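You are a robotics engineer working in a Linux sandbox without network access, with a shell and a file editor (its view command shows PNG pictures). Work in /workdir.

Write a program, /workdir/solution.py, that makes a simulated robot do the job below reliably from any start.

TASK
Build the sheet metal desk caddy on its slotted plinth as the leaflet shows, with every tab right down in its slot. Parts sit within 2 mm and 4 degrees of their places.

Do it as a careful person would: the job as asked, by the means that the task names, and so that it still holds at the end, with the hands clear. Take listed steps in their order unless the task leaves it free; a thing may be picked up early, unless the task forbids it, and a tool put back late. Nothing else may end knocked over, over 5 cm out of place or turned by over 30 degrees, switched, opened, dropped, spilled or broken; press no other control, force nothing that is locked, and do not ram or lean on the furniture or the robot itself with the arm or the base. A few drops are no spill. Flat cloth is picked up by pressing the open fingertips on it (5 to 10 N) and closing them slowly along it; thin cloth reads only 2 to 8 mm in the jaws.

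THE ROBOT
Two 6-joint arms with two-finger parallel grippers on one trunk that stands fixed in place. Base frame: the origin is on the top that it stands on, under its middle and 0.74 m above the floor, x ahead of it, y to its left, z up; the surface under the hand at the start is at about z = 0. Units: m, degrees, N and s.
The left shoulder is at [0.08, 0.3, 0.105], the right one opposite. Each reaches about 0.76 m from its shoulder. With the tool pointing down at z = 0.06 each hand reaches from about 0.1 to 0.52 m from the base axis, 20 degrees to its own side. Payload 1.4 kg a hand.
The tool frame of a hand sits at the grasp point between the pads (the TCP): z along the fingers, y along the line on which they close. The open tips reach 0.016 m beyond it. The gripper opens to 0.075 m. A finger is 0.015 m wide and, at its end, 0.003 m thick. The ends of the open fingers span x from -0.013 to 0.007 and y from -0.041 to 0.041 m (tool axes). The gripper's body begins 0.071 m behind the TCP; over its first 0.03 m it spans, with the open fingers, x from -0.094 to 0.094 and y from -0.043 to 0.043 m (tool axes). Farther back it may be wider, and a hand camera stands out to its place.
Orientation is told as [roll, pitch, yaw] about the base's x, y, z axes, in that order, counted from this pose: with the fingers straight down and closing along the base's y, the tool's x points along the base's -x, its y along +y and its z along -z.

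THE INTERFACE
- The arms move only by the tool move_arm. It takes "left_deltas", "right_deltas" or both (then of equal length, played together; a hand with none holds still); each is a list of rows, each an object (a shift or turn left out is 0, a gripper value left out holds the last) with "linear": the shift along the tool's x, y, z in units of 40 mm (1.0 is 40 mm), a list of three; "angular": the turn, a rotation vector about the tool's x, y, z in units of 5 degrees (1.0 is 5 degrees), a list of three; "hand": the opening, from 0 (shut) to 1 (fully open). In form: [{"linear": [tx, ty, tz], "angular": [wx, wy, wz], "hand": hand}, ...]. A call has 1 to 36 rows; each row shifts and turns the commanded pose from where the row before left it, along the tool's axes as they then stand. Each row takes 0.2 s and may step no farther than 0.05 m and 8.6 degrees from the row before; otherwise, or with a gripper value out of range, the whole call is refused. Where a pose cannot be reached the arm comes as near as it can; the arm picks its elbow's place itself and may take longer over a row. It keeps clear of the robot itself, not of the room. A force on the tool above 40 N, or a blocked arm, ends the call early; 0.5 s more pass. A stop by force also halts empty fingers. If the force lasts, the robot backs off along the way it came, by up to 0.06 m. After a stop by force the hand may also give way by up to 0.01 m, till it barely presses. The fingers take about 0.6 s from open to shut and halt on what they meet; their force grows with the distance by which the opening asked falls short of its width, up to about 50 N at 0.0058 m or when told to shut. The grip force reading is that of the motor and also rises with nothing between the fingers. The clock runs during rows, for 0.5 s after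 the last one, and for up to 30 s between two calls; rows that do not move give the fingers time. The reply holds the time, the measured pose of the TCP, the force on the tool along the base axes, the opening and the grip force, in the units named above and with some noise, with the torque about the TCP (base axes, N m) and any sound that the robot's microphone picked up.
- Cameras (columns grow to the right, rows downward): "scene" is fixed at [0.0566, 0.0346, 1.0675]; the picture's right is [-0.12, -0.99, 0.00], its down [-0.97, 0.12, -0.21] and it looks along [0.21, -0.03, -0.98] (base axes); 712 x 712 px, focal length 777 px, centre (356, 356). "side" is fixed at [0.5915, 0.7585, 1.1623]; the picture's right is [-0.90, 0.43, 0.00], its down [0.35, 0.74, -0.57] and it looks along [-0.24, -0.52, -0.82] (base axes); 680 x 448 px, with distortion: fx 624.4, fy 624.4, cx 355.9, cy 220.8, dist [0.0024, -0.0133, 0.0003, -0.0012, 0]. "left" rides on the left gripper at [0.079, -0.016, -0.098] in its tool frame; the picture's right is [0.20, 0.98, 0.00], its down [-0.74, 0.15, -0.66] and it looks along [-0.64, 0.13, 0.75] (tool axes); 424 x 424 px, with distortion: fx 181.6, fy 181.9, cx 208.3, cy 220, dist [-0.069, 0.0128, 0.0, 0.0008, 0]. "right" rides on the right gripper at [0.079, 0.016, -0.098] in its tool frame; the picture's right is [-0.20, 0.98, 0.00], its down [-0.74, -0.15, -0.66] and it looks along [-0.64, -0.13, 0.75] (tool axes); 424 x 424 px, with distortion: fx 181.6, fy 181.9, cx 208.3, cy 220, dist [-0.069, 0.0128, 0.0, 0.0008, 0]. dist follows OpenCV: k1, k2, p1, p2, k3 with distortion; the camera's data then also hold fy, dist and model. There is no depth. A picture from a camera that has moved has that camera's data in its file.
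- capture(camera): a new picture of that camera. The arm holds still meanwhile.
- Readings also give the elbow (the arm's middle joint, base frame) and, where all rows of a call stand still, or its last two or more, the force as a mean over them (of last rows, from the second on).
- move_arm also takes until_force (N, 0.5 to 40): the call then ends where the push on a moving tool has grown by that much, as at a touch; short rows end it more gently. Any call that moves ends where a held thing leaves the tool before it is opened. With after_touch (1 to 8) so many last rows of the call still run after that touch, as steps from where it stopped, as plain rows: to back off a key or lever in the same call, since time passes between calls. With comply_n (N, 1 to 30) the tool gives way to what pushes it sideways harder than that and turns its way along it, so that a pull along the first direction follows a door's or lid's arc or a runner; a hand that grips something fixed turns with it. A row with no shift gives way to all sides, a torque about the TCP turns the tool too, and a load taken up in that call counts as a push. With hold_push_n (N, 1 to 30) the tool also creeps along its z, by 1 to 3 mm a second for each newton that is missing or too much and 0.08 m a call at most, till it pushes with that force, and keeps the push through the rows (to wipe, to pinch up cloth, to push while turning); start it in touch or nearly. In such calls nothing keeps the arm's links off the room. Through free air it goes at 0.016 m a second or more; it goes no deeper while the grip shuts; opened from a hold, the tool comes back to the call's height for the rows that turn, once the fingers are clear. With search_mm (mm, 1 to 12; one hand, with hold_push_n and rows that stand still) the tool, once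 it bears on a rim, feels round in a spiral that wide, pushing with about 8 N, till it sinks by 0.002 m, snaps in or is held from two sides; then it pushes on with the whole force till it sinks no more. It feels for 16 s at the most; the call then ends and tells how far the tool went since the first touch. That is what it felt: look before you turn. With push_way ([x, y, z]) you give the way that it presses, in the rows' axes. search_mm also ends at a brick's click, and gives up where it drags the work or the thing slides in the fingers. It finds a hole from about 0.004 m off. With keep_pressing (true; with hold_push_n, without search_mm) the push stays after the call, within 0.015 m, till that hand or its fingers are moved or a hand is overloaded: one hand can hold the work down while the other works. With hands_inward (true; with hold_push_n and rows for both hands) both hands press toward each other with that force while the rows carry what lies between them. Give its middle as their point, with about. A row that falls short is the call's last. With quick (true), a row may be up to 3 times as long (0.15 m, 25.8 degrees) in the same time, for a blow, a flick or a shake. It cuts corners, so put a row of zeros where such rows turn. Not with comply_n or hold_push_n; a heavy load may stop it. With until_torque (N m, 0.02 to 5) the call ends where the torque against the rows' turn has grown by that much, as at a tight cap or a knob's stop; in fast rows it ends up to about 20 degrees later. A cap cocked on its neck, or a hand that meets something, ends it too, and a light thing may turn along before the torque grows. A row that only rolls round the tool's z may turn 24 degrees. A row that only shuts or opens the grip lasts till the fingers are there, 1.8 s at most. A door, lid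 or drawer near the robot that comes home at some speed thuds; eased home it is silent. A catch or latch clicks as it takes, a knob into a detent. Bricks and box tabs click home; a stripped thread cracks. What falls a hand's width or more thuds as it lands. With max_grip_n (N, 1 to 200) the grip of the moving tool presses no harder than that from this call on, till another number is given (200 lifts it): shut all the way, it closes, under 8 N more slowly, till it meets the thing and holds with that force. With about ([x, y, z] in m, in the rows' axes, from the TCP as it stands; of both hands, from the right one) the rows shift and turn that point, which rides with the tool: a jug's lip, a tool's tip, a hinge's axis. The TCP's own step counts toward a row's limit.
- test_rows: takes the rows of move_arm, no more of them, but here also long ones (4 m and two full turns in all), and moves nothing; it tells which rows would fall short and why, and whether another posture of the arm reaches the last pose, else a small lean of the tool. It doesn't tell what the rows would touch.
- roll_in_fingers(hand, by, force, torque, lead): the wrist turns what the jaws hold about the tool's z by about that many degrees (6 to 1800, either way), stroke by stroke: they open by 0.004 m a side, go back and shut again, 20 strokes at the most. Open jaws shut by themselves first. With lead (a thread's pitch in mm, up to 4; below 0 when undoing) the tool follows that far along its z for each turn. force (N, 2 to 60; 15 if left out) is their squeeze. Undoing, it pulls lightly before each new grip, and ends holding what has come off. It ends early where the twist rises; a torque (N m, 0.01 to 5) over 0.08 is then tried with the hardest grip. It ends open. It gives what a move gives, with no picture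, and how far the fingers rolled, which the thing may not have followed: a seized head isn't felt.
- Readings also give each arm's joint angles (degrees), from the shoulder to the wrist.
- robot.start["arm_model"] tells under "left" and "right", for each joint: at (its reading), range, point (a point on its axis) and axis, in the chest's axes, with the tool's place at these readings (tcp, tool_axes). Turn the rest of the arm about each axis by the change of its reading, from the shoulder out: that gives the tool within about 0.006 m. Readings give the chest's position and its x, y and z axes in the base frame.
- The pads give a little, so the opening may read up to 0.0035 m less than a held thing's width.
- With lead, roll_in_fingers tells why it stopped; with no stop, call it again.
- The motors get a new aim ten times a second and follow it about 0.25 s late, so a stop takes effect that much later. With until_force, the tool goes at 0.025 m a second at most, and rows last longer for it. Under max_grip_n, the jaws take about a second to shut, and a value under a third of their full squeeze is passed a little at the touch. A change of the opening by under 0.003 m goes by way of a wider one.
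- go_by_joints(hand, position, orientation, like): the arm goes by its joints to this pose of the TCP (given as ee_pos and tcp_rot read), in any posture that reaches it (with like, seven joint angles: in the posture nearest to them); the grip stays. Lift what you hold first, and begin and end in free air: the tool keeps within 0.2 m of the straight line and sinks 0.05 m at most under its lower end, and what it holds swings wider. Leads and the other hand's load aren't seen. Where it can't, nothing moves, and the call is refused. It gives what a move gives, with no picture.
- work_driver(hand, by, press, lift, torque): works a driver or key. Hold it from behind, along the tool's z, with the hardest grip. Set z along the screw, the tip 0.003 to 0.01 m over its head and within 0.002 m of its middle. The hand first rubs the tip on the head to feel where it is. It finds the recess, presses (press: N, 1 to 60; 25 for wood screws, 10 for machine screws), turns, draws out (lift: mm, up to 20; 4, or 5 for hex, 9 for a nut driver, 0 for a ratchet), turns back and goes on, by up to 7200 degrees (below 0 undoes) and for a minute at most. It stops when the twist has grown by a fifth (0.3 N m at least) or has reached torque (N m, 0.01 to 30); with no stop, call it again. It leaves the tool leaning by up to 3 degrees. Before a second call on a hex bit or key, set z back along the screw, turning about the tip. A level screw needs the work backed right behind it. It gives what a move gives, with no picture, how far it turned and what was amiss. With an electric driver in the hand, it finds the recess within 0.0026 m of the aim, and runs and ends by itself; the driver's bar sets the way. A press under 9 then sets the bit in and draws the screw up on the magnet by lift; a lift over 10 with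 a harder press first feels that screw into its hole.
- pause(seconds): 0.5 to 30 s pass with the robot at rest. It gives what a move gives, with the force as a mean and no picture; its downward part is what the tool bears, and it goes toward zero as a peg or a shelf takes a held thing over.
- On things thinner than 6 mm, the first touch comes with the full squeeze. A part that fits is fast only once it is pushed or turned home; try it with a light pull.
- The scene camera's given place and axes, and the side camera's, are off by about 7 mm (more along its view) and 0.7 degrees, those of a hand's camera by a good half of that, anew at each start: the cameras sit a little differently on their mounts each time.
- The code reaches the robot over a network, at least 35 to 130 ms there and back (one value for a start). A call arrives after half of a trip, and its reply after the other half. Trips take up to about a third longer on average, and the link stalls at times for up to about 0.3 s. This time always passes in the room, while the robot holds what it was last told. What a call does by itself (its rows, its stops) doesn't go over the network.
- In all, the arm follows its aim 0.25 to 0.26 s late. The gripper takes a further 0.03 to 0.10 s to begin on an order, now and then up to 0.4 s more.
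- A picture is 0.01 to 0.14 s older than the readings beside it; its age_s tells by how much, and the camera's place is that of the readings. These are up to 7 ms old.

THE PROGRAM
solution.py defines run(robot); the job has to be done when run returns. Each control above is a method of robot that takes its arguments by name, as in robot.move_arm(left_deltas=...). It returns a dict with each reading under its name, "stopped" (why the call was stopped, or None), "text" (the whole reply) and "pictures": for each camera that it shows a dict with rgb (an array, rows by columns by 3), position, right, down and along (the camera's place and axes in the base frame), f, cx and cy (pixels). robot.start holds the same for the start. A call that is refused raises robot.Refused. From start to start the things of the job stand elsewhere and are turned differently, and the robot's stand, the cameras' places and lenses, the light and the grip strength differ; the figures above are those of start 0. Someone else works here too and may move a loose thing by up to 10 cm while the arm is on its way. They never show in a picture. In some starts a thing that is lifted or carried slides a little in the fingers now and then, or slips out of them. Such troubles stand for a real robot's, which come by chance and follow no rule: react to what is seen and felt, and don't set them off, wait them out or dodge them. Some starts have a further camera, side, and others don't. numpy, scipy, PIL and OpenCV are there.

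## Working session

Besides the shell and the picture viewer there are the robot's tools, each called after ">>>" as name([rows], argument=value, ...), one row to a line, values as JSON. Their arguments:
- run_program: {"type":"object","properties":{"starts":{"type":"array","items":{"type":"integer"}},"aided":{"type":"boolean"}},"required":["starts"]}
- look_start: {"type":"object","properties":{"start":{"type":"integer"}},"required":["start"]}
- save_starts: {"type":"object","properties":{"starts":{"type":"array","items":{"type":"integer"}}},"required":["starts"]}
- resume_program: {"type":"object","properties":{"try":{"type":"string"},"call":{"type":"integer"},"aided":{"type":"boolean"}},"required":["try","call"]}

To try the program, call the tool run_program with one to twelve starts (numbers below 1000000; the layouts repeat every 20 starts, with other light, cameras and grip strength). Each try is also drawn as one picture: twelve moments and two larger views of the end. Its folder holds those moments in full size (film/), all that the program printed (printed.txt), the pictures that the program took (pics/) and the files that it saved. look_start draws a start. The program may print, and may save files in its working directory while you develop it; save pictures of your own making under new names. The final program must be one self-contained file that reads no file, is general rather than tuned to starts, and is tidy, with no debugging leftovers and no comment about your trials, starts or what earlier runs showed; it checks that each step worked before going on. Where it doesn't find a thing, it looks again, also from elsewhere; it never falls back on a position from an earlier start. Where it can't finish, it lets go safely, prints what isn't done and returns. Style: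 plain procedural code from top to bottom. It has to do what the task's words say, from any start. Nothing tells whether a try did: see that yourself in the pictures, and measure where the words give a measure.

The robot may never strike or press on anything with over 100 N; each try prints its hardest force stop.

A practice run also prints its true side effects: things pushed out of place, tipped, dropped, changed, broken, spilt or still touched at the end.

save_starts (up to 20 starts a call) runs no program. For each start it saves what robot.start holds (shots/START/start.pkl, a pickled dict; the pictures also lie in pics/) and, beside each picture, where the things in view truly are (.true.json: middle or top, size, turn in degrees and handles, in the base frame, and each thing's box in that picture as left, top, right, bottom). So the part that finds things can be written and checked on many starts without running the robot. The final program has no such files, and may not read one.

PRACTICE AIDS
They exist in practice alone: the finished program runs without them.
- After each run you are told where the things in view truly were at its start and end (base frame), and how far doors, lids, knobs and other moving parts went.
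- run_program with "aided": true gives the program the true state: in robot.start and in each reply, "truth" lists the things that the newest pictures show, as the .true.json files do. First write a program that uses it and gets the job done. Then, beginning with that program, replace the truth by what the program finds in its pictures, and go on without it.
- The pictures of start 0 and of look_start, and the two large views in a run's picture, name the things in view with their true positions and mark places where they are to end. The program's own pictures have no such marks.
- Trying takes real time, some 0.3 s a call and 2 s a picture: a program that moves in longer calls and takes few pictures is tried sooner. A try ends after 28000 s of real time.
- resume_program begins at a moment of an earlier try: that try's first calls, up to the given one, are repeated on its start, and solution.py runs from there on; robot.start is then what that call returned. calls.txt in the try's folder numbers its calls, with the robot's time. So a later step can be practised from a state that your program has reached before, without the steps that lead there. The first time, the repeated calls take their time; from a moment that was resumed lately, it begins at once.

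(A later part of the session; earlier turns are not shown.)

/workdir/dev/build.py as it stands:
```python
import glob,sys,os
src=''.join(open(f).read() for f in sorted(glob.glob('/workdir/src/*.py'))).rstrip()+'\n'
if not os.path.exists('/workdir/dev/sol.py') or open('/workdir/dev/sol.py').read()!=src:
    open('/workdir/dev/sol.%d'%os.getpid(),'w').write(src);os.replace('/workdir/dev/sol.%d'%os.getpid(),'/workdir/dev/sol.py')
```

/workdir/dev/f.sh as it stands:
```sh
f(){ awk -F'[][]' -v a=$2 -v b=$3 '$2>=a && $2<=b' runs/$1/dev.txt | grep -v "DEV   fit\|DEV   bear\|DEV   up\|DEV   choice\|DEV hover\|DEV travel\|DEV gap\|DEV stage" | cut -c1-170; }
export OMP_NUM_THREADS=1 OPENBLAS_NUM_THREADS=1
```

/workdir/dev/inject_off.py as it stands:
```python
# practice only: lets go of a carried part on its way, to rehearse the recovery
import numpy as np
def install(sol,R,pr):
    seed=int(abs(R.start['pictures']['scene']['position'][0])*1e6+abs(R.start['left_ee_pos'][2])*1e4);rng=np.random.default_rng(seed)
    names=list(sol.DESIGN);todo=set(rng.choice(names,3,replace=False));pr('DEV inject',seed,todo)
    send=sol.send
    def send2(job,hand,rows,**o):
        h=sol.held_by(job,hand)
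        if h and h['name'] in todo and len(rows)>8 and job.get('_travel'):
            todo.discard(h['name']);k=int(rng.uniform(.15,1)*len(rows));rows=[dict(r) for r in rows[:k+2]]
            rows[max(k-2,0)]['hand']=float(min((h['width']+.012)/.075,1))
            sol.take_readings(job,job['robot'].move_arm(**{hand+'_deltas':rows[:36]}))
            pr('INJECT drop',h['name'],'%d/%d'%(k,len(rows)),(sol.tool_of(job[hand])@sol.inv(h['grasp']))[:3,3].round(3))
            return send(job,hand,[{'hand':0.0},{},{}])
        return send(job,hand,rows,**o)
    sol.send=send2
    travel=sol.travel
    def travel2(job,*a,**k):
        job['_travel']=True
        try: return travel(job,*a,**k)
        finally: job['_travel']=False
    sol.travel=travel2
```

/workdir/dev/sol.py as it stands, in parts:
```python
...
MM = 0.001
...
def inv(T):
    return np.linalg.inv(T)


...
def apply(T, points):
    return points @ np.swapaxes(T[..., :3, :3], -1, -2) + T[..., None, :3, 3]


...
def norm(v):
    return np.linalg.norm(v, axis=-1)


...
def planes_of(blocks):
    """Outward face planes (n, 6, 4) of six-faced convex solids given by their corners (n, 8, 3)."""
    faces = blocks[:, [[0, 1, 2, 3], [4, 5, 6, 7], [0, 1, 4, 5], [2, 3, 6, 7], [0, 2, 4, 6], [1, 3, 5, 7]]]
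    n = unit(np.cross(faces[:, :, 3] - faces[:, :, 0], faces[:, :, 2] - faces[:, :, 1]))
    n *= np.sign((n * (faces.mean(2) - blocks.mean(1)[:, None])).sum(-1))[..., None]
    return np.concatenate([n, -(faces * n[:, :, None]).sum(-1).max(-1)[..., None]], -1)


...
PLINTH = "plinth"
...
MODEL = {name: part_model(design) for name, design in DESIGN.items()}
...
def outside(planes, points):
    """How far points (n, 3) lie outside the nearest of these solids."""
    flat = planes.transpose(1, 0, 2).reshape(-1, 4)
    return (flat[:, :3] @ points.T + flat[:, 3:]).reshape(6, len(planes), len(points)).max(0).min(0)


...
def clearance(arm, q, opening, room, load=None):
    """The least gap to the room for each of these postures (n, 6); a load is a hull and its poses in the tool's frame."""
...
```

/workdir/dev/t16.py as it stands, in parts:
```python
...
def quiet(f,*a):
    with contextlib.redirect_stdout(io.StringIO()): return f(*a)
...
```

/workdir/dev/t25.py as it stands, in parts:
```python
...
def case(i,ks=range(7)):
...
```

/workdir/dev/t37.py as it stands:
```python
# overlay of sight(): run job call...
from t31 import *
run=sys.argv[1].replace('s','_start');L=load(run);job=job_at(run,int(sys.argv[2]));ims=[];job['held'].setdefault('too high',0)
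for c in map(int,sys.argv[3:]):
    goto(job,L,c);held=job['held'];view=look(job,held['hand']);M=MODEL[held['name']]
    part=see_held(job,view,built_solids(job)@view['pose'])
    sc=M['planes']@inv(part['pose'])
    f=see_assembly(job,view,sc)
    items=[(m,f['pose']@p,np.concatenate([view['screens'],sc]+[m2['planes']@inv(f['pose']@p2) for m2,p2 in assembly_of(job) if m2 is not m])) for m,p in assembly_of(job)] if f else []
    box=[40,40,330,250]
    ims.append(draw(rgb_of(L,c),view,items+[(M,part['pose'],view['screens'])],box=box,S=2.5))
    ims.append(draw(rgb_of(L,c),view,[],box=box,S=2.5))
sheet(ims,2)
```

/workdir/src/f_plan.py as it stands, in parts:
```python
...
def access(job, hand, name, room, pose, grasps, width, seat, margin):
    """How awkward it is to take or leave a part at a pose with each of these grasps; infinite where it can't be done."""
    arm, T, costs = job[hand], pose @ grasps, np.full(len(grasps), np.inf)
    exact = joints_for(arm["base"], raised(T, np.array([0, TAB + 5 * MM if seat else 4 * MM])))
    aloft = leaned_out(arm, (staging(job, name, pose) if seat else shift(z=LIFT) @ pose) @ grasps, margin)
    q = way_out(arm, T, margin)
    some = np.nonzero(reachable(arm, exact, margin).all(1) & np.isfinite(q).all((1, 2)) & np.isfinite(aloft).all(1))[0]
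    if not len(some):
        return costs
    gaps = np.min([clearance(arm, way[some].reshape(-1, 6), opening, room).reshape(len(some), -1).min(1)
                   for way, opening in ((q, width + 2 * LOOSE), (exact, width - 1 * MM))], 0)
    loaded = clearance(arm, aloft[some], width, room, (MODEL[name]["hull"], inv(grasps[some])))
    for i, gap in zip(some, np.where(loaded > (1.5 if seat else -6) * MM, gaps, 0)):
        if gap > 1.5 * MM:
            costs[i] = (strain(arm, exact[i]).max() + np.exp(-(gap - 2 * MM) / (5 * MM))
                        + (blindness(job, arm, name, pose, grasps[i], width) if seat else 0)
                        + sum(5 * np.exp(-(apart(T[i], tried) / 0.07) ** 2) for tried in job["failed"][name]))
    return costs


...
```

```bash
cd /workdir && . dev/f.sh; python - <<'EOF'
def sub(f,a,b):
    s=open(f).read();assert s.count(a)==1,(f,a,s.count(a));open(f,'w').write(s.replace(a,b))
sub('src/f_plan.py','''    loaded = clearance(arm, aloft[some], width, room, (MODEL[name]["hull"], inv(grasps[some])))
    for i, gap in zip(some, np.where(loaded > (1.5 if seat else -6) * MM, gaps, 0)):
''','''    lifted = clearance(arm, aloft[some], width, room, (MODEL[name]["hull"], inv(grasps[some])) if seat else None)
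    for i, gap in zip(some, np.where(lifted > 1.5 * MM, gaps, 0)):
''')
EOF
cd dev; cat t24.py | head -40; cat > t40.py <<'EOF'
from t25 import *
for i in range(int(sys.argv[1]),int(sys.argv[2])):
    job,n,r=case(i);T=job['pose'][n];t=time.time()
    p=quiet(plan_part,job,n);txt='%.1f'%p['cost'] if p else 'NONE'
    if not p:
        j=dict(job,pose={k:v for k,v in job['pose'].items() if k in job['placed']+[n,PLINTH]})
        txt+=' alone:'+str(bool(quiet(plan_part,j,n)))
        c=apply(T,MODEL[n]['cloud']);txt+=' plinth %.0f pole %.0f'%(outside(planes_of(apply(job['pose'][PLINTH],MODEL[PLINTH]['hull'])[None]),c).min()/MM,norm(c[:,:2]).min()/MM)
    print(i,n,'up',T[2,:3].round(1),'at',T[:2,3].round(2),txt,'%.0fs'%(time.time()-t),flush=True)
EOF
python build.py; (timeout 560 python t40.py 0 60 > /tmp/a.txt &  timeout 560 python t40.py 60 120 > /tmp/b.txt; wait); cat /tmp/a.txt /tmp/b.txt | wc -l; grep NONE /tmp/a.txt /tmp/b.txt -h
```

```text
from t16 import *
def top(job,items,S=800):
    im=np.full((int(.9*S),int(1.3*S),3),255,np.uint8)
    f=lambda p:np.c_[(.65-p[:,1])*S,(.75-p[:,0])*S].astype(np.int32)
    def poly(c,col,th=1): cv2.polylines(im,[cv2.convexHull(f(c))],True,col,th,cv2.LINE_AA)
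    for c in FITTINGS: poly(c,(150,150,150))
    for c in apply(job['leaflet'],LEAFLET): poly(c,(0,150,150))
    for n,T in job['pose'].items():
        poly(apply(T,MODEL[n]['hull']),(0,0,0),2);cv2.putText(im,n[:7],tuple(map(int,f(T[None,:3,3])[0])),0,.35,(0,0,200))
    for arm,qs,op,load in items:
        for i,q in enumerate(qs):
            T=tool_at(arm['base'],q)
            if i in (0,len(qs)-1):
                for c in apply(T,hand_solids(op)): poly(c,(255,0,0) if i==0 else (0,160,0))
                cv2.polylines(im,[f(arm_balls(arm['base'],q)[0])],False,(255,0,0) if i==0 else (0,160,0),2)
            if load: poly(apply(T@load[1],load[0]),(255,0,255))
    return im
if __name__=='__main__':
  ims=[]
  for a in sys.argv[1:]:
    s,k=map(int,a.split(':'));job=fake(s,np.random.default_rng(s));names=list(DESIGN)
    for n in names[:k]: job['pose'][n]=seats(job,n)[0];job['placed'].append(n)
    n=names[k];p=quiet(plan_part,job,n);arm=job[p['hand']];G=p['grasp'];room=surroundings(job,p['hand'],[n])
    a=way_out(arm,job['pose'][n]@G)[2];b=leaned_out(arm,staging(job,n,p['pose'])@G) if p['seat'] else way_out(arm,p['pose']@G)[2]
    load=(MODEL[n]['hull'],inv(G))
    t0=time.time();r=find_route(arm,a,b,p['width'],room,load)
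    print(s,n,np.degrees([a,b]).round(),clearance(arm,np.array([a,b]),p['width'],room,load)/MM,r is not None and len(r),time.time()-t0)
    ims.append(top(job,[(arm,[a,b] if r is None else filled(arm,[a,*r],.04),p['width'],load)],560))
  sheet(ims,2)
120
33 tall letter pocket up [0. 1. 0.] at [0.36 0.04] NONE alone:False plinth 0 pole 317 9s
65 short pen tube up [1. 0. 0.] at [ 0.21 -0.19] NONE alone:False plinth 13 pole 269 4s
98 tall letter pocket up [0. 1. 0.] at [0.26 0.06] NONE alone:False plinth 83 pole 187 8s
114 clip well up [ 0. -1.  0.] at [ 0.1  -0.17] NONE alone:False plinth 32 pole 175 7s
```

```bash
cd /workdir && sed 's/rng.choice(names,3,/rng.choice(names,2,/' dev/inject_off.py > dev/inject.py && python dev/build.py && python dev/final.py && rm -rf /tmp/src_022 && cp -r src /tmp/src_022
```

```text
2039 lines; longest 132
```

>>> run_program(starts=[43,44,45,46,47,48,49,50,51,52,55,56])

```text
start 43: the program ran to its end; ended at 474 s after 278 calls; force stops 0; side effects: none; picture: runs/022_start43/film.png
truly, at the start (base frame, m): slotted plinth middle [0.329, -0.158, 0.009], turned -11.0 degrees; tall letter pocket middle [0.526, 0.132, 0.047], turned 73.0 degrees; note pocket middle [0.36, -0.299, 0.029], turned 163.0 degrees; tall pen tube middle [0.415, -0.399, 0.049], turned -112.0 degrees; middle pen tube middle [0.26, 0.078, 0.039], turned 43.0 degrees; short pen tube middle [0.233, -0.512, 0.029], turned -77.0 degrees; clip well middle [0.348, 0.065, 0.016], turned 34.0 degrees; ticket pocket middle [0.398, -0.489, 0.023], turned -161.0 degrees; leaflet middle [0.606, -0.169, 0.133], turned -86.0 degrees; longest green die segment middle [0.403, 0.64, 0.044], turned -90.0 degrees
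truly, at the end (base frame, m): slotted plinth middle [0.329, -0.158, 0.009], turned -11.0 degrees; tall letter pocket middle [0.276, -0.121, 0.057], turned -10.0 degrees; note pocket middle [0.268, -0.168, 0.039], turned -11.0 degrees; tall pen tube middle [0.346, -0.129, 0.059], turned -10.0 degrees; middle pen tube middle [0.382, -0.136, 0.049], turned 80.0 degrees; short pen tube middle [0.417, -0.143, 0.039], turned 79.0 degrees; clip well middle [0.342, -0.186, 0.026], turned -12.0 degrees; ticket pocket middle [0.397, -0.198, 0.033], turned -10.0 degrees; end stop middle [0.318, 0.628, 0.047], turned -90.0 degrees; longest green die segment middle [0.403, 0.64, 0.044], turned -90.0 degrees; leaflet middle [0.606, -0.169, 0.133], turned -86.0 degrees; spacer block middle [0.402, 0.702, 0.035], turned -90.0 degrees
[156] INJECT drop short pen tube 7/9 [ 0.315 -0.44   0.044]
[158] The short pen tube: it slipped out of the fingers.
[204] INJECT drop clip well 22/24 [ 0.342 -0.197  0.041]
[206] The clip well: it slipped out of the fingers.
[277] The caddy is built.
cpu 109 calls 279

start 44: the program ran to its end; ended at 748 s after 435 calls; force stops 0; side effects: none; picture: runs/022_start44/film.png
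truly, at the start (base frame, m): slotted plinth middle [0.325, -0.037, 0.009], turned -89.0 degrees; tall letter pocket middle [0.451, 0.324, 0.047], turned 31.0 degrees; note pocket middle [0.429, -0.271, 0.029], turned 158.0 degrees; tall pen tube middle [0.204, -0.342, 0.049], turned -97.0 degrees; middle pen tube middle [0.248, 0.122, 0.039], turned -155.0 degrees; short pen tube middle [0.187, -0.418, 0.029], turned -167.0 degrees; clip well middle [0.217, -0.094, 0.016], turned -47.0 degrees; ticket pocket middle [0.165, 0.048, 0.023], turned 2.0 degrees; leaflet middle [0.542, 0.035, 0.133], turned -94.0 degrees
truly, at the end (base frame, m): slotted plinth middle [0.325, -0.037, 0.009], turned -89.0 degrees; tall letter pocket middle [0.351, 0.021, 0.057], turned -88.0 degrees; note pocket middle [0.302, 0.02, 0.039], turned -88.0 degrees; tall pen tube middle [0.357, -0.048, 0.059], turned -89.0 degrees; middle pen tube middle [0.358, -0.085, 0.049], turned -88.0 degrees; short pen tube middle [0.359, -0.121, 0.039], turned 92.0 degrees; clip well middle [0.301, -0.056, 0.026], turned 92.0 degrees; ticket pocket middle [0.301, -0.113, 0.033], turned -88.0 degrees
[103] INJECT drop tall pen tube 17/19 [ 0.309 -0.212  0.066]
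[105] The tall pen tube: it slipped out of the fingers.
[306] INJECT drop clip well 8/10 [ 0.294 -0.075  0.048]
[308] The clip well: it slipped out of the fingers.
[434] The caddy is built.
cpu 185 calls 436

start 45: the program ran to its end; ended at 209 s after 93 calls; force stops 0; side effects: none; picture: runs/022_start45/film.png
truly, at the start (base frame, m): slotted plinth middle [0.175, -0.106, 0.009], turned -179.0 degrees; tall letter pocket middle [0.295, 0.047, 0.047], turned 101.0 degrees; note pocket middle [0.229, -0.368, 0.029], turned -142.0 degrees; tall pen tube middle [0.29, -0.449, 0.049], turned 103.0 degrees; middle pen tube middle [0.144, 0.182, 0.039], turned -158.0 degrees; short pen tube middle [0.162, -0.203, 0.029], turned -178.0 degrees; clip well middle [0.412, 0.122, 0.016], turned -59.0 degrees; ticket pocket middle [0.182, -0.502, 0.023], turned 101.0 degrees; leaflet middle [0.479, -0.204, 0.133], turned -92.0 degrees
truly, at the end (base frame, m): slotted plinth middle [0.175, -0.106, 0.009], turned -179.0 degrees; tall letter pocket middle [0.234, -0.132, 0.057], turned -179.0 degrees; note pocket middle [0.233, -0.084, 0.039], turned -179.0 degrees; tall pen tube middle [0.155, -0.274, 0.016], turned -1.0 degrees; middle pen tube middle [0.144, 0.182, 0.039], turned -158.0 degrees; short pen tube middle [0.162, -0.201, 0.029], turned -175.0 degrees; clip well middle [0.412, 0.122, 0.016], turned -59.0 degrees; ticket pocket middle [0.182, -0.502, 0.023], turned 101.0 degrees; leaflet middle [0.479, -0.204, 0.133], turned -92.0 degrees
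[74] The tall pen tube: it doesn't stand as it did.
[84] INJECT drop tall pen tube 24/26 [ 0.155 -0.163  0.127]
[86] The tall pen tube: it slipped out of the fingers.
[93] Stopped: no grasp takes the tall pen tube to its seat. Not built in: tall pen tube, middle pen tube, short pen tube, clip well, ticket pocket
cpu 62 calls 94

start 46: the program ran to its end; ended at 769 s after 386 calls; force stops 0; side effects: none; picture: runs/022_start46/film.png
truly, at the start (base frame, m): slotted plinth middle [0.276, -0.024, 0.009], turned -60.0 degrees; tall letter pocket middle [0.354, 0.235, 0.047], turned -68.0 degrees; note pocket middle [0.359, -0.303, 0.029], turned 45.0 degrees; tall pen tube middle [0.45, -0.045, 0.049], turned 63.0 degrees; middle pen tube middle [0.25, 0.242, 0.039], turned -1.0 degrees; short pen tube middle [0.415, -0.209, 0.029], turned -126.0 degrees; clip well middle [0.477, 0.41, 0.016], turned 133.0 degrees; ticket pocket middle [0.424, -0.428, 0.023], turned -156.0 degrees; leaflet middle [0.618, -0.023, 0.133], turned -89.0 degrees
truly, at the end (base frame, m): slotted plinth middle [0.276, -0.024, 0.009], turned -60.0 degrees; tall letter pocket middle [0.269, 0.04, 0.057], turned -60.0 degrees; note pocket middle [0.228, 0.016, 0.039], turned -60.0 degrees; tall pen tube middle [0.308, -0.019, 0.059], turned 120.0 degrees; middle pen tube middle [0.327, -0.05, 0.049], turned 30.0 degrees; short pen tube middle [0.345, -0.081, 0.039], turned -150.0 degrees; clip well middle [0.263, -0.052, 0.026], turned -61.0 degrees; ticket pocket middle [0.29, -0.102, 0.033], turned -60.0 degrees
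[58] INJECT drop note pocket 7/9 [ 0.318 -0.223  0.042]
[60] The note pocket: it slipped out of the fingers.
[254] INJECT drop clip well 12/14 [0.433 0.114 0.043]
[256] The clip well: it slipped out of the fingers.
[265] The clip well: it doesn't stand as it did.
[270] The clip well: it doesn't stand as it did.
[275] The clip well: it doesn't stand as it did.
[280] The clip well: it doesn't stand as it did.
...
[295] The clip well: it doesn't stand as it did.
[385] The caddy is built.
cpu 213 calls 387

start 47: the program ran to its end; ended at 708 s after 370 calls; force stops 0; side effects: none; picture: runs/022_start47/film.png
truly, at the start (base frame, m): slotted plinth middle [0.326, -0.05, 0.009], turned 3.0 degrees; tall letter pocket middle [0.362, 0.143, 0.047], turned 80.0 degrees; note pocket middle [0.425, -0.363, 0.029], turned -11.0 degrees; tall pen tube middle [0.3, -0.197, 0.049], turned 77.0 degrees; middle pen tube middle [0.216, 0.129, 0.039], turned -93.0 degrees; short pen tube middle [0.456, -0.257, 0.029], turned -70.0 degrees; clip well middle [0.432, 0.127, 0.016], turned 163.0 degrees; ticket pocket middle [0.148, -0.221, 0.023], turned -168.0 degrees; leaflet middle [0.615, -0.036, 0.133], turned -91.0 degrees; end stop middle [0.318, 0.628, 0.047], turned -90.0 degrees; longest green die segment middle [0.403, 0.64, 0.044], turned -90.0 degrees; short green die segment middle [0.317, 0.692, 0.044], turned -90.0 degrees; spacer block middle [0.402, 0.702, 0.035], turned -90.0 degrees
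truly, at the end (base frame, m): slotted plinth middle [0.326, -0.05, 0.009], turned 3.0 degrees; tall letter pocket middle [0.267, -0.027, 0.057], turned 4.0 degrees; note pocket middle [0.269, -0.075, 0.039], turned 4.0 degrees; tall pen tube middle [0.336, -0.018, 0.059], turned -177.0 degrees; middle pen tube middle [0.372, -0.016, 0.049], turned -177.0 degrees; short pen tube middle [0.408, -0.014, 0.039], turned 4.0 degrees; clip well middle [0.345, -0.074, 0.026], turned -177.0 degrees; ticket pocket middle [0.402, -0.072, 0.033], turned 3.0 degrees; end stop middle [0.318, 0.628, 0.047], turned -90.0 degrees; longest green die segment middle [0.403, 0.64, 0.044], turned -90.0 degrees; short green die segment middle [0.317, 0.692, 0.044], turned -90.0 degrees; spacer block middle [0.402, 0.702, 0.035], turned -90.0 degrees; middle green die segment middle [0.317, 0.75, 0.044], turned -90.0 degrees
[67] INJECT drop note pocket 16/18 [ 0.399 -0.114  0.074]
[69] The note pocket: it slipped out of the fingers.
[105] The note pocket: it doesn't show where it was.
[240] INJECT drop middle pen tube 4/6 [0.242 0.088 0.057]
[242] The middle pen tube: it slipped out of the fingers.
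[369] The caddy is built.
cpu 201 calls 371

start 48: the program ran to its end; ended at 623 s after 377 calls; force stops 0; side effects: none; picture: runs/022_start48/film.png
truly, at the start (base frame, m): slotted plinth middle [0.364, -0.107, 0.009], turned -90.0 degrees; tall letter pocket middle [0.479, 0.192, 0.047], turned -127.0 degrees; note pocket middle [0.319, -0.427, 0.029], turned -108.0 degrees; tall pen tube middle [0.42, -0.577, 0.049], turned -39.0 degrees; middle pen tube middle [0.183, -0.065, 0.039], turned 49.0 degrees; short pen tube middle [0.347, -0.333, 0.029], turned 166.0 degrees; clip well middle [0.346, 0.061, 0.016], turned 5.0 degrees; ticket pocket middle [0.191, -0.24, 0.023], turned -8.0 degrees; leaflet middle [0.576, -0.187, 0.133], turned -88.0 degrees; longest green die segment middle [0.403, 0.64, 0.044], turned -90.0 degrees
truly, at the end (base frame, m): slotted plinth middle [0.364, -0.107, 0.009], turned -90.0 degrees; tall letter pocket middle [0.391, -0.05, 0.057], turned -90.0 degrees; note pocket middle [0.343, -0.049, 0.039], turned -91.0 degrees; tall pen tube middle [0.395, -0.119, 0.059], turned 179.0 degrees; middle pen tube middle [0.394, -0.155, 0.049], turned 179.0 degrees; short pen tube middle [0.394, -0.192, 0.039], turned 90.0 degrees; clip well middle [0.339, -0.125, 0.026], turned 89.0 degrees; ticket pocket middle [0.337, -0.182, 0.033], turned -90.0 degrees; leaflet middle [0.576, -0.187, 0.133], turned -88.0 degrees
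[97] INJECT drop tall pen tube 11/13 [ 0.459 -0.336  0.043]
[99] The tall pen tube: it slipped out of the fingers.
[152] INJECT drop middle pen tube 10/12 [ 0.358 -0.176  0.056]
[154] The middle pen tube: it slipped out of the fingers.
[186] The middle pen tube: it doesn't stand as it did.
[317] The clip well: it doesn't show in the fingers as it did.
[376] The caddy is built.
cpu 136 calls 378

start 49: the program ran to its end; ended at 765 s after 452 calls; force stops 0; side effects: none; picture: runs/022_start49/film.png
truly, at the start (base frame, m): slotted plinth middle [0.267, -0.002, 0.009], turned 168.0 degrees; tall letter pocket middle [0.318, 0.154, 0.047], turned -4.0 degrees; note pocket middle [0.414, -0.349, 0.029], turned 141.0 degrees; tall pen tube middle [0.398, -0.137, 0.049], turned 40.0 degrees; middle pen tube middle [0.405, 0.314, 0.039], turned -58.0 degrees; short pen tube middle [0.254, -0.336, 0.029], turned 22.0 degrees; clip well middle [0.249, 0.229, 0.016], turned -118.0 degrees; ticket pocket middle [0.234, -0.177, 0.023], turned 30.0 degrees; leaflet middle [0.567, 0.007, 0.133], turned -89.0 degrees
truly, at the end (base frame, m): slotted plinth middle [0.267, -0.002, 0.009], turned 168.0 degrees; tall letter pocket middle [0.318, -0.039, 0.057], turned 168.0 degrees; note pocket middle [0.328, 0.007, 0.039], turned 168.0 degrees; tall pen tube middle [0.249, -0.03, 0.059], turned -12.0 degrees; middle pen tube middle [0.214, -0.023, 0.049], turned -102.0 degrees; short pen tube middle [0.179, -0.015, 0.039], turned 78.0 degrees; clip well middle [0.255, 0.027, 0.026], turned 168.0 degrees; ticket pocket middle [0.199, 0.039, 0.033], turned 168.0 degrees
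[45] The note pocket: it doesn't stand as it did.
[135] The middle pen tube: it has slid in the fingers.
[203] The middle pen tube: its tabs didn't find their slots.
[206] The middle pen tube: it has slid in the fingers.
[209] The middle pen tube: it has slid in the fingers.
[281] INJECT drop clip well 2/4 [0.28  0.185 0.035]
[283] The clip well: it slipped out of the fingers.
[339] INJECT drop ticket pocket 27/29 [0.215 0.046 0.117]
...
[408] The ticket pocket: it doesn't stand as it did.
[451] The caddy is built.
cpu 169 calls 453

start 50: the program ran to its end; ended at 653 s after 356 calls; force stops 0; side effects: none; picture: runs/022_start50/film.png
truly, at the start (base frame, m): slotted plinth middle [0.388, -0.077, 0.009], turned 110.0 degrees; tall letter pocket middle [0.338, 0.122, 0.047], turned 69.0 degrees; note pocket middle [0.315, -0.294, 0.029], turned -61.0 degrees; tall pen tube middle [0.193, -0.144, 0.049], turned -39.0 degrees; middle pen tube middle [0.239, 0.233, 0.039], turned -168.0 degrees; short pen tube middle [0.469, -0.314, 0.029], turned -39.0 degrees; clip well middle [0.453, 0.164, 0.016], turned -28.0 degrees; ticket pocket middle [0.192, -0.373, 0.023], turned 109.0 degrees; leaflet middle [0.607, -0.069, 0.133], turned -89.0 degrees; end stop middle [0.318, 0.728, 0.047], turned -90.0 degrees; longest green die segment middle [0.403, 0.74, 0.044], turned -90.0 degrees
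truly, at the end (base frame, m): slotted plinth middle [0.388, -0.077, 0.009], turned 110.0 degrees; tall letter pocket middle [0.383, -0.14, 0.057], turned 110.0 degrees; note pocket middle [0.428, -0.124, 0.039], turned 110.0 degrees; tall pen tube middle [0.355, -0.076, 0.059], turned -159.0 degrees; middle pen tube middle [0.343, -0.042, 0.049], turned -161.0 degrees; short pen tube middle [0.33, -0.008, 0.039], turned 109.0 degrees; clip well middle [0.405, -0.051, 0.026], turned -70.0 degrees; ticket pocket middle [0.388, 0.003, 0.033], turned 110.0 degrees; end stop middle [0.318, 0.728, 0.047], turned -90.0 degrees
[106] INJECT drop tall pen tube 10/12 [ 0.342 -0.062  0.049]
[108] The tall pen tube: it slipped out of the fingers.
[203] INJECT drop short pen tube 16/18 [ 0.345 -0.198  0.059]
[205] The short pen tube: it slipped out of the fingers.
[355] The caddy is built.
cpu 159 calls 357

start 51: the program ran to its end; ended at 504 s after 360 calls; force stops 0; side effects: none; picture: runs/022_start51/film.png
truly, at the start (base frame, m): slotted plinth middle [0.26, 0.015, 0.009], turned -26.0 degrees; tall letter pocket middle [0.41, 0.375, 0.047], turned -110.0 degrees; note pocket middle [0.468, -0.236, 0.029], turned -123.0 degrees; tall pen tube middle [0.141, -0.182, 0.049], turned 124.0 degrees; middle pen tube middle [0.357, 0.201, 0.039], turned 5.0 degrees; short pen tube middle [0.269, -0.148, 0.029], turned 81.0 degrees; clip well middle [0.293, 0.192, 0.016], turned 18.0 degrees; ticket pocket middle [0.285, -0.396, 0.023], turned 173.0 degrees; leaflet middle [0.542, 0.069, 0.133], turned -86.0 degrees
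truly, at the end (base frame, m): slotted plinth middle [0.26, 0.015, 0.009], turned -26.0 degrees; tall letter pocket middle [0.219, 0.064, 0.057], turned -26.0 degrees; note pocket middle [0.198, 0.02, 0.039], turned -26.0 degrees; tall pen tube middle [0.284, 0.037, 0.059], turned 65.0 degrees; middle pen tube middle [0.316, 0.022, 0.049], turned -116.0 degrees; short pen tube middle [0.349, 0.006, 0.039], turned 155.0 degrees; clip well middle [0.422, -0.018, 0.022], turned 129.0 degrees; ticket pocket middle [0.285, -0.396, 0.023], turned 173.0 degrees
[71] The note pocket: it has slid in the fingers.
[277] The middle pen tube: its tabs didn't find their slots.
[351] INJECT drop clip well 16/18 [ 0.434 -0.089  0.055]
[353] The clip well: it slipped out of the fingers.
[360] Stopped: no grasp takes the clip well to its seat. Not built in: clip well, ticket pocket
cpu 90 calls 361

start 52: the program ran to its end; ended at 553 s after 299 calls; force stops 0; side effects: none; picture: runs/022_start52/film.png
truly, at the start (base frame, m): slotted plinth middle [0.264, -0.012, 0.009], turned 52.0 degrees; tall letter pocket middle [0.443, 0.351, 0.047], turned -98.0 degrees; note pocket middle [0.186, -0.229, 0.029], turned 42.0 degrees; tall pen tube middle [0.373, -0.364, 0.049], turned -3.0 degrees; middle pen tube middle [0.426, 0.145, 0.039], turned 116.0 degrees; short pen tube middle [0.372, -0.21, 0.029], turned 42.0 degrees; clip well middle [0.327, 0.207, 0.016], turned 75.0 degrees; ticket pocket middle [0.279, -0.254, 0.023], turned 64.0 degrees; leaflet middle [0.594, 0.01, 0.133], turned -95.0 degrees
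truly, at the end (base frame, m): slotted plinth middle [0.264, -0.011, 0.009], turned 52.0 degrees; tall letter pocket middle [0.207, -0.041, 0.057], turned 52.0 degrees; note pocket middle [0.245, -0.071, 0.039], turned 52.0 degrees; tall pen tube middle [0.247, 0.017, 0.059], turned -127.0 degrees; middle pen tube middle [0.268, 0.045, 0.049], turned 142.0 degrees; short pen tube middle [0.29, 0.074, 0.039], turned -38.0 degrees; clip well middle [0.294, -0.012, 0.026], turned 52.0 degrees; ticket pocket middle [0.331, 0.031, 0.033], turned 52.0 degrees
[108] INJECT drop middle pen tube 10/12 [0.27  0.075 0.051]
[110] The middle pen tube: it slipped out of the fingers.
[165] The short pen tube: it doesn't stand as it did.
[201] The clip well: it doesn't show where it was.
[205] The clip well: it doesn't show where it was.
[245] INJECT drop ticket pocket 22/23 [0.328 0.036 0.046]
[247] The ticket pocket: it slipped out of the fingers.
[298] The caddy is built.
cpu 123 calls 300

start 55: the program ran to its end; ended at 769 s after 370 calls; force stops 0; side effects: none; picture: runs/022_start55/film.png
truly, at the start (base frame, m): slotted plinth middle [0.324, 0.019, 0.009], turned -62.0 degrees; tall letter pocket middle [0.294, 0.487, 0.047], turned 49.0 degrees; note pocket middle [0.265, -0.262, 0.029], turned 74.0 degrees; tall pen tube middle [0.133, -0.187, 0.049], turned -20.0 degrees; middle pen tube middle [0.201, 0.18, 0.039], turned -108.0 degrees; short pen tube middle [0.441, -0.221, 0.029], turned -32.0 degrees; clip well middle [0.144, 0.218, 0.016], turned -82.0 degrees; ticket pocket middle [0.355, -0.156, 0.023], turned -167.0 degrees; leaflet middle [0.577, 0.089, 0.133], turned -88.0 degrees
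truly, at the end (base frame, m): slotted plinth middle [0.324, 0.019, 0.009], turned -62.0 degrees; tall letter pocket middle [0.32, 0.082, 0.057], turned -62.0 degrees; note pocket middle [0.278, 0.06, 0.039], turned -62.0 degrees; tall pen tube middle [0.357, 0.023, 0.059], turned 28.0 degrees; middle pen tube middle [0.374, -0.008, 0.049], turned -61.0 degrees; short pen tube middle [0.391, -0.04, 0.039], turned 29.0 degrees; clip well middle [0.311, -0.009, 0.026], turned -62.0 degrees; ticket pocket middle [0.336, -0.059, 0.033], turned -62.0 degrees
[89] INJECT drop tall pen tube 18/20 [ 0.232 -0.126  0.069]
[91] The tall pen tube: it slipped out of the fingers.
[161] The short pen tube: it doesn't stand as it did.
[171] INJECT drop short pen tube 6/8 [ 0.438 -0.138  0.043]
[173] The short pen tube: it slipped out of the fingers.
[241] The clip well: it doesn't show in the fingers as it did.
[254] The clip well: it doesn't show in the fingers as it did.
[288] The clip well: it doesn't show in the fingers as it did.
[369] The caddy is built.
cpu 238 calls 371

start 56: the program ran to its end; ended at 718 s after 451 calls; force stops 0; side effects: none; picture: runs/022_start56/film.png
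truly, at the start (base frame, m): slotted plinth middle [0.329, -0.16, 0.009], turned 62.0 degrees; tall letter pocket middle [0.119, 0.02, 0.047], turned 28.0 degrees; note pocket middle [0.285, 0.052, 0.029], turned 51.0 degrees; tall pen tube middle [0.447, -0.51, 0.049], turned -138.0 degrees; middle pen tube middle [0.456, 0.128, 0.039], turned 135.0 degrees; short pen tube middle [0.416, 0.029, 0.029], turned 28.0 degrees; clip well middle [0.494, 0.257, 0.016], turned -54.0 degrees; ticket pocket middle [0.216, -0.352, 0.023], turned 79.0 degrees; leaflet middle [0.615, -0.06, 0.133], turned -93.0 degrees
truly, at the end (base frame, m): slotted plinth middle [0.329, -0.16, 0.009], turned 62.0 degrees; tall letter pocket middle [0.278, -0.199, 0.057], turned 62.0 degrees; note pocket middle [0.321, -0.221, 0.039], turned 62.0 degrees; tall pen tube middle [0.307, -0.135, 0.059], turned -117.0 degrees; middle pen tube middle [0.324, -0.103, 0.049], turned -28.0 degrees; short pen tube middle [0.341, -0.071, 0.039], turned -118.0 degrees; clip well middle [0.359, -0.156, 0.026], turned -118.0 degrees; ticket pocket middle [0.388, -0.106, 0.033], turned 62.0 degrees
[87] The note pocket: it has slid in the fingers.
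[118] INJECT drop tall pen tube 7/9 [ 0.48  -0.296  0.049]
[120] The tall pen tube: it slipped out of the fingers.
[186] The middle pen tube: it has slid in the fingers.
[292] INJECT drop ticket pocket 8/10 [ 0.371 -0.374  0.062]
[294] The ticket pocket: it slipped out of the fingers.
[418] The ticket pocket: its tabs didn't find their slots.
[450] The caddy is built.
cpu 154 calls 452
```

```bash
cd /workdir; . dev/f.sh; f 022_start55 228 300 | grep "The\|plan\|held\|fresh\|lifted\|sight" | cut -c1-140|head -42; echo; f 022_start48 305 322 | grep "The\|plan\|held\|fresh\|lifted\|sight" | cut -c1-140; echo;  grep "^\[\(19[7-9]\|20[0-9]\|21[0-2]\)\]" runs/022_start52/dev.txt | grep "clip\|(44" | cut -c1-140; echo; f 022_start46 256 305 | grep "clip\|pick\|lies" | cut -c1-150 | head -24
```

```text
[228] DEV lifted 0.001
[229] DEV fresh 0.58 0.88 123 None
[229] DEV held 0.58 0.88 123 [ 0.69 -0.7   1.44 -0.17 -0.31 -0.47]
[229] DEV plan clip well right 0.002 [ 10.97  16.31  21.25 -12.9   -0.31 179.07] True [ 0.309 -0.01   0.018] 0.9 t 470.9
[231] DEV fresh 0.52 0.77 107 was 0.51
[231] DEV held 0.51 0.76 106 [-0.01 -0.09 -0.07  0.06  0.08  0.11]
[231] DEV sight [-8.98  6.51 27.28 -0.03  0.76  0.3 ] tips [-9.09  6.51 27.28] F [-1.8 -2.3 -1.5]
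[235] DEV fresh 0.42 0.67 69 was 0.40
[235] DEV held 0.40 0.64 64 [ 0.04  0.14 -0.07 -0.03  0.18  0.15]
[235] DEV sight [ 0.44 -4.47  8.42 -0.44 -0.04 -0.09] tips [ 0.44 -4.54  8.42] F [0.8 0.5 6.1]
[240] DEV fresh 0.42 0.56 47 was 0.36
[240] DEV held 0.36 0.54 44 [ 0.01  0.01  0.18  0.06 -0.26 -0.1 ]
[241] The clip well: it doesn't show in the fingers as it did.
[241] DEV plan clip well right 0.002 [ 10.96  16.36  21.11 -12.53  -0.24 179.36] True [ 0.309 -0.008  0.018] 5.9 t 495.6
[243] DEV fresh 0.48 0.70 95 None
[243] DEV held 0.48 0.70 95 [-1.05  0.07  1.7   0.29 -0.18  0.09]
[243] DEV sight [-2.34  2.39 23.8   0.3   0.03  0.48] tips [-2.35  2.43 23.8 ] F [2.2 2.5 0.8]
[248] DEV fresh 0.38 0.63 62 was 0.37
[248] DEV held 0.37 0.61 62 [ 0.07  0.13 -0.15  0.24  0.04  0.18]
[248] DEV sight [-2.1  -0.58  6.74 -0.05 -0.09 -0.29] tips [-2.09 -0.59  6.74] F [-0.4 -0.2  5.2]
[253] DEV fresh 0.37 0.59 62 was 0.32
[253] DEV held 0.32 0.50 51 [-0.07  0.01 -0.06 -0.01  0.17 -0.01]
[254] The clip well: it doesn't show in the fingers as it did.
[254] DEV plan clip well right 0.002 [  11.71   16.56   22.78   12.77   -0.62 -179.52] False [ 0.305 -0.375  0.008] 4.8 t 517.2
[256] DEV fresh 0.58 0.88 122 None
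[256] DEV held 0.58 0.88 122 [ 1.1  -0.25 -1.75 -0.53 -0.03 -0.52]
[271] DEV plan clip well right 0.002 [  1.81 -17.    21.76  23.49   0.   178.46] True [ 0.31  -0.009  0.018] 1.7 t 561.9
[279] DEV lifted 0.0012
[280] DEV fresh 0.43 0.84 113 None
[280] DEV held 0.43 0.84 113 [ 0.28 -0.58 -0.56  0.23 -0.13 -0.13]
[280] DEV plan clip well right 0.002 [  1.66 -17.58  20.39  23.18   0.39 178.4 ] True [ 0.31  -0.009  0.018] 1.0 t 572.9
[282] DEV fresh 0.45 0.64 88 was 0.39
[282] DEV held 0.39 0.58 79 [ 1.06  0.45 -1.26 -0.24 -0.26 -0.21]
[282] DEV sight [ 9.77 -3.96 27.   -0.47  0.49 -0.96] tips [ 9.7  -4.02 27.  ] F [-2.6 -3.9 -0.4]
[287] DEV fresh 0.42 0.61 83 was 0.37
[287] DEV held 0.37 0.52 70 [-0.24 -0.28  0.28 -0.08  0.34  0.16]
[288] The clip well: it doesn't show in the fingers as it did.
[288] DEV plan clip well right 0.002 [  0.31 -17.12  19.43  22.75   0.05 178.22] False [ 0.335 -0.375  0.008] 5.8 t 592.9
[291] DEV fresh 0.60 0.85 115 None
[291] DEV held 0.60 0.85 115 [-0.69 -0.35  2.62  0.47 -1.8   0.15]

[306] DEV held 0.53 0.65 86 [-0.07 -0.03  0.11  0.05 -0.09  0.11]
[306] DEV sight [-13.56   1.35  21.79   0.14   0.87  -1.25] tips [-13.68   1.37  21.79] F [-2.2 -1.7 -1.5]
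[316] DEV fresh 0.45 0.64 69 was 0.35
[316] DEV held 0.35 0.54 48 [ 0.03  0.08 -0.   -0.05  0.18 -0.23]
[317] The clip well: it doesn't show in the fingers as it did.
[317] DEV plan clip well right 0.002 [ -2.57  17.29  21.28   0.31 -14.67   0.11] True [ 0.341 -0.124  0.018] 5.8 t 543.3
[319] DEV fresh 0.52 0.74 99 None
[319] DEV held 0.52 0.74 99 [-0.15 -0.03  0.18 -0.15  0.36 -0.09]
[319] DEV sight [-2.59  5.28 24.36 -0.02  0.29  0.62] tips [-2.63  5.27 24.36] F [ 0.5  0.2 -0.1]

[198] DEV   fit (44, 36, 24) 0.98 0.83
[198] DEV note clip well scene old 0.98 0.83 [0.3311 0.2274 0.0096]
[198] DEV plan clip well left 0.002 [  1.81 -17.    21.76  23.49   0.   178.46] True [ 0.284 -0.012  0.018] 1.7 t 340.8
[200] DEV   fit (44, 36, 24) 0.92 0.32
[200] DEV   fit (44, 36, 24) 0.93 0.33
[200] DEV note clip well left new None None
[201] The clip well: it doesn't show where it was.
[202] DEV   fit (44, 36, 24) 0.98 0.83
[202] DEV note clip well scene new 0.98 0.83 [0.3311 0.2274 0.0097]
[202] DEV plan clip well left 0.002 [ -1.81  17.    21.76   0.   -15.     0.  ] True [ 0.284 -0.012  0.018] 1.8 t 354.3
[204] DEV   fit (44, 36, 24) 0.90 0.26
[204] DEV   fit (44, 36, 24) 0.92 0.28
[204] DEV note clip well left new None None
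[205] The clip well: it doesn't show where it was.
[206] DEV note clip well scene new False False
[206] DEV spot clip well 0.97 [0.328 0.227 0.025]
[206] DEV inspect clip well [0.328 0.227 0.025]
[208] DEV note clip well left new False False
[210] DEV note clip well left new False False
[211] DEV plan clip well left 0.002 [  1.81 -17.    21.76  23.49   0.   178.46] True [ 0.284 -0.012  0.018] 1.8 t 386.3

[256] The clip well: it slipped out of the fingers.
[258] DEV note clip well scene new False False
[258] DEV spot clip well 0.99 [0.422 0.199 0.025]
[258] DEV inspect clip well [0.422 0.199 0.025]
[260] DEV note clip well left new False False
[262] DEV note clip well left new False False
[262] DEV lies [0.4313 0.2074 0.0183] [ 0.01 -1.   -0.  ] [[0.4243 0.2035 0.0182]]
[263] DEV plan clip well right 0.044 [  0.    -4.95  19.95  35.18  35.18 -84.92] False [ 0.215 -0.375  0.008] 7.8 t 416.8
[265] DEV note clip well right old 0.92 0.71 [0.4433 0.2092 0.0208]
[265] DEV pick [ -4.2   -2.6  -11.33   2.35   0.68  -0.11]
[265] The clip well: it doesn't stand as it did.
[268] DEV note clip well scene new 1.00 0.84 [0.4334 0.2049 0.0178]
[268] DEV plan clip well right 0.044 [  0.    -4.95  19.95  35.18  35.18 -84.92] False [ 0.215 -0.375  0.008] 7.8 t 446.9
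[270] DEV note clip well right old 0.93 0.69 [0.442  0.2088 0.0215]
[270] DEV pick [-0.87 -3.09 -9.54  2.49  1.09 -1.39]
[270] The clip well: it doesn't stand as it did.
[273] DEV note clip well scene new 0.99 0.84 [0.4334 0.2049 0.0176]
[273] DEV plan clip well right 0.044 [  0.    -4.95  19.95  35.18  35.18 -84.92] False [ 0.215 -0.375  0.008] 7.8 t 475.4
[275] DEV note clip well right old 0.92 0.58 [0.4506 0.2118 0.0217]
[275] DEV pick [ -2.37  -3.11 -18.56   3.49   3.77  -1.02]
[275] The clip well: it doesn't stand as it did.
[278] DEV note clip well scene new 0.99 0.84 [0.4335 0.2049 0.0175]
[278] DEV plan clip well right 0.044 [  0.    -4.95  19.95  35.18  35.18 -84.92] False [ 0.215 -0.375  0.008] 7.8 t 502.5
[280] DEV note clip well right old 0.92 0.75 [0.4424 0.209  0.021 ]
```

```bash
cd /workdir/dev && . ./f.sh; ls ../runs/022_start55/job_2[2-9]*; sed -i 's/box=\[40,40,330,250\]/box=eval(os.environ.get("BOX","[40,40,330,250]"));S=float(os.environ.get("S",2.5))/; s/S=2.5))/S=S))/g; s/sheet(ims,2)/sheet(ims,int(os.environ.get("C",2)))/' t37.py; sed -i 's/    sc=M\[.planes.\]@inv(part\[.pose.\])/    part=part or dict(pose=inv(held["grasp"]@job[held["hand"]]["mount"]));sc=M["planes"]@inv(part["pose"])/' t37.py; BOX="[120,90,300,230]" S=4 python t37.py 022s55 230 231 235 240 | tail -1
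```

```text
../runs/022_start55/job_221.pkl
../runs/022_start55/job_230.pkl
../runs/022_start55/job_242.pkl
../runs/022_start55/job_265.pkl
../runs/022_start55/job_281.pkl
../runs/022_start55/job_299.pkl
DEV asm 0.63 0.88 488 [-0.38  1.07 -1.46  0.21  0.54 -0.27]
```

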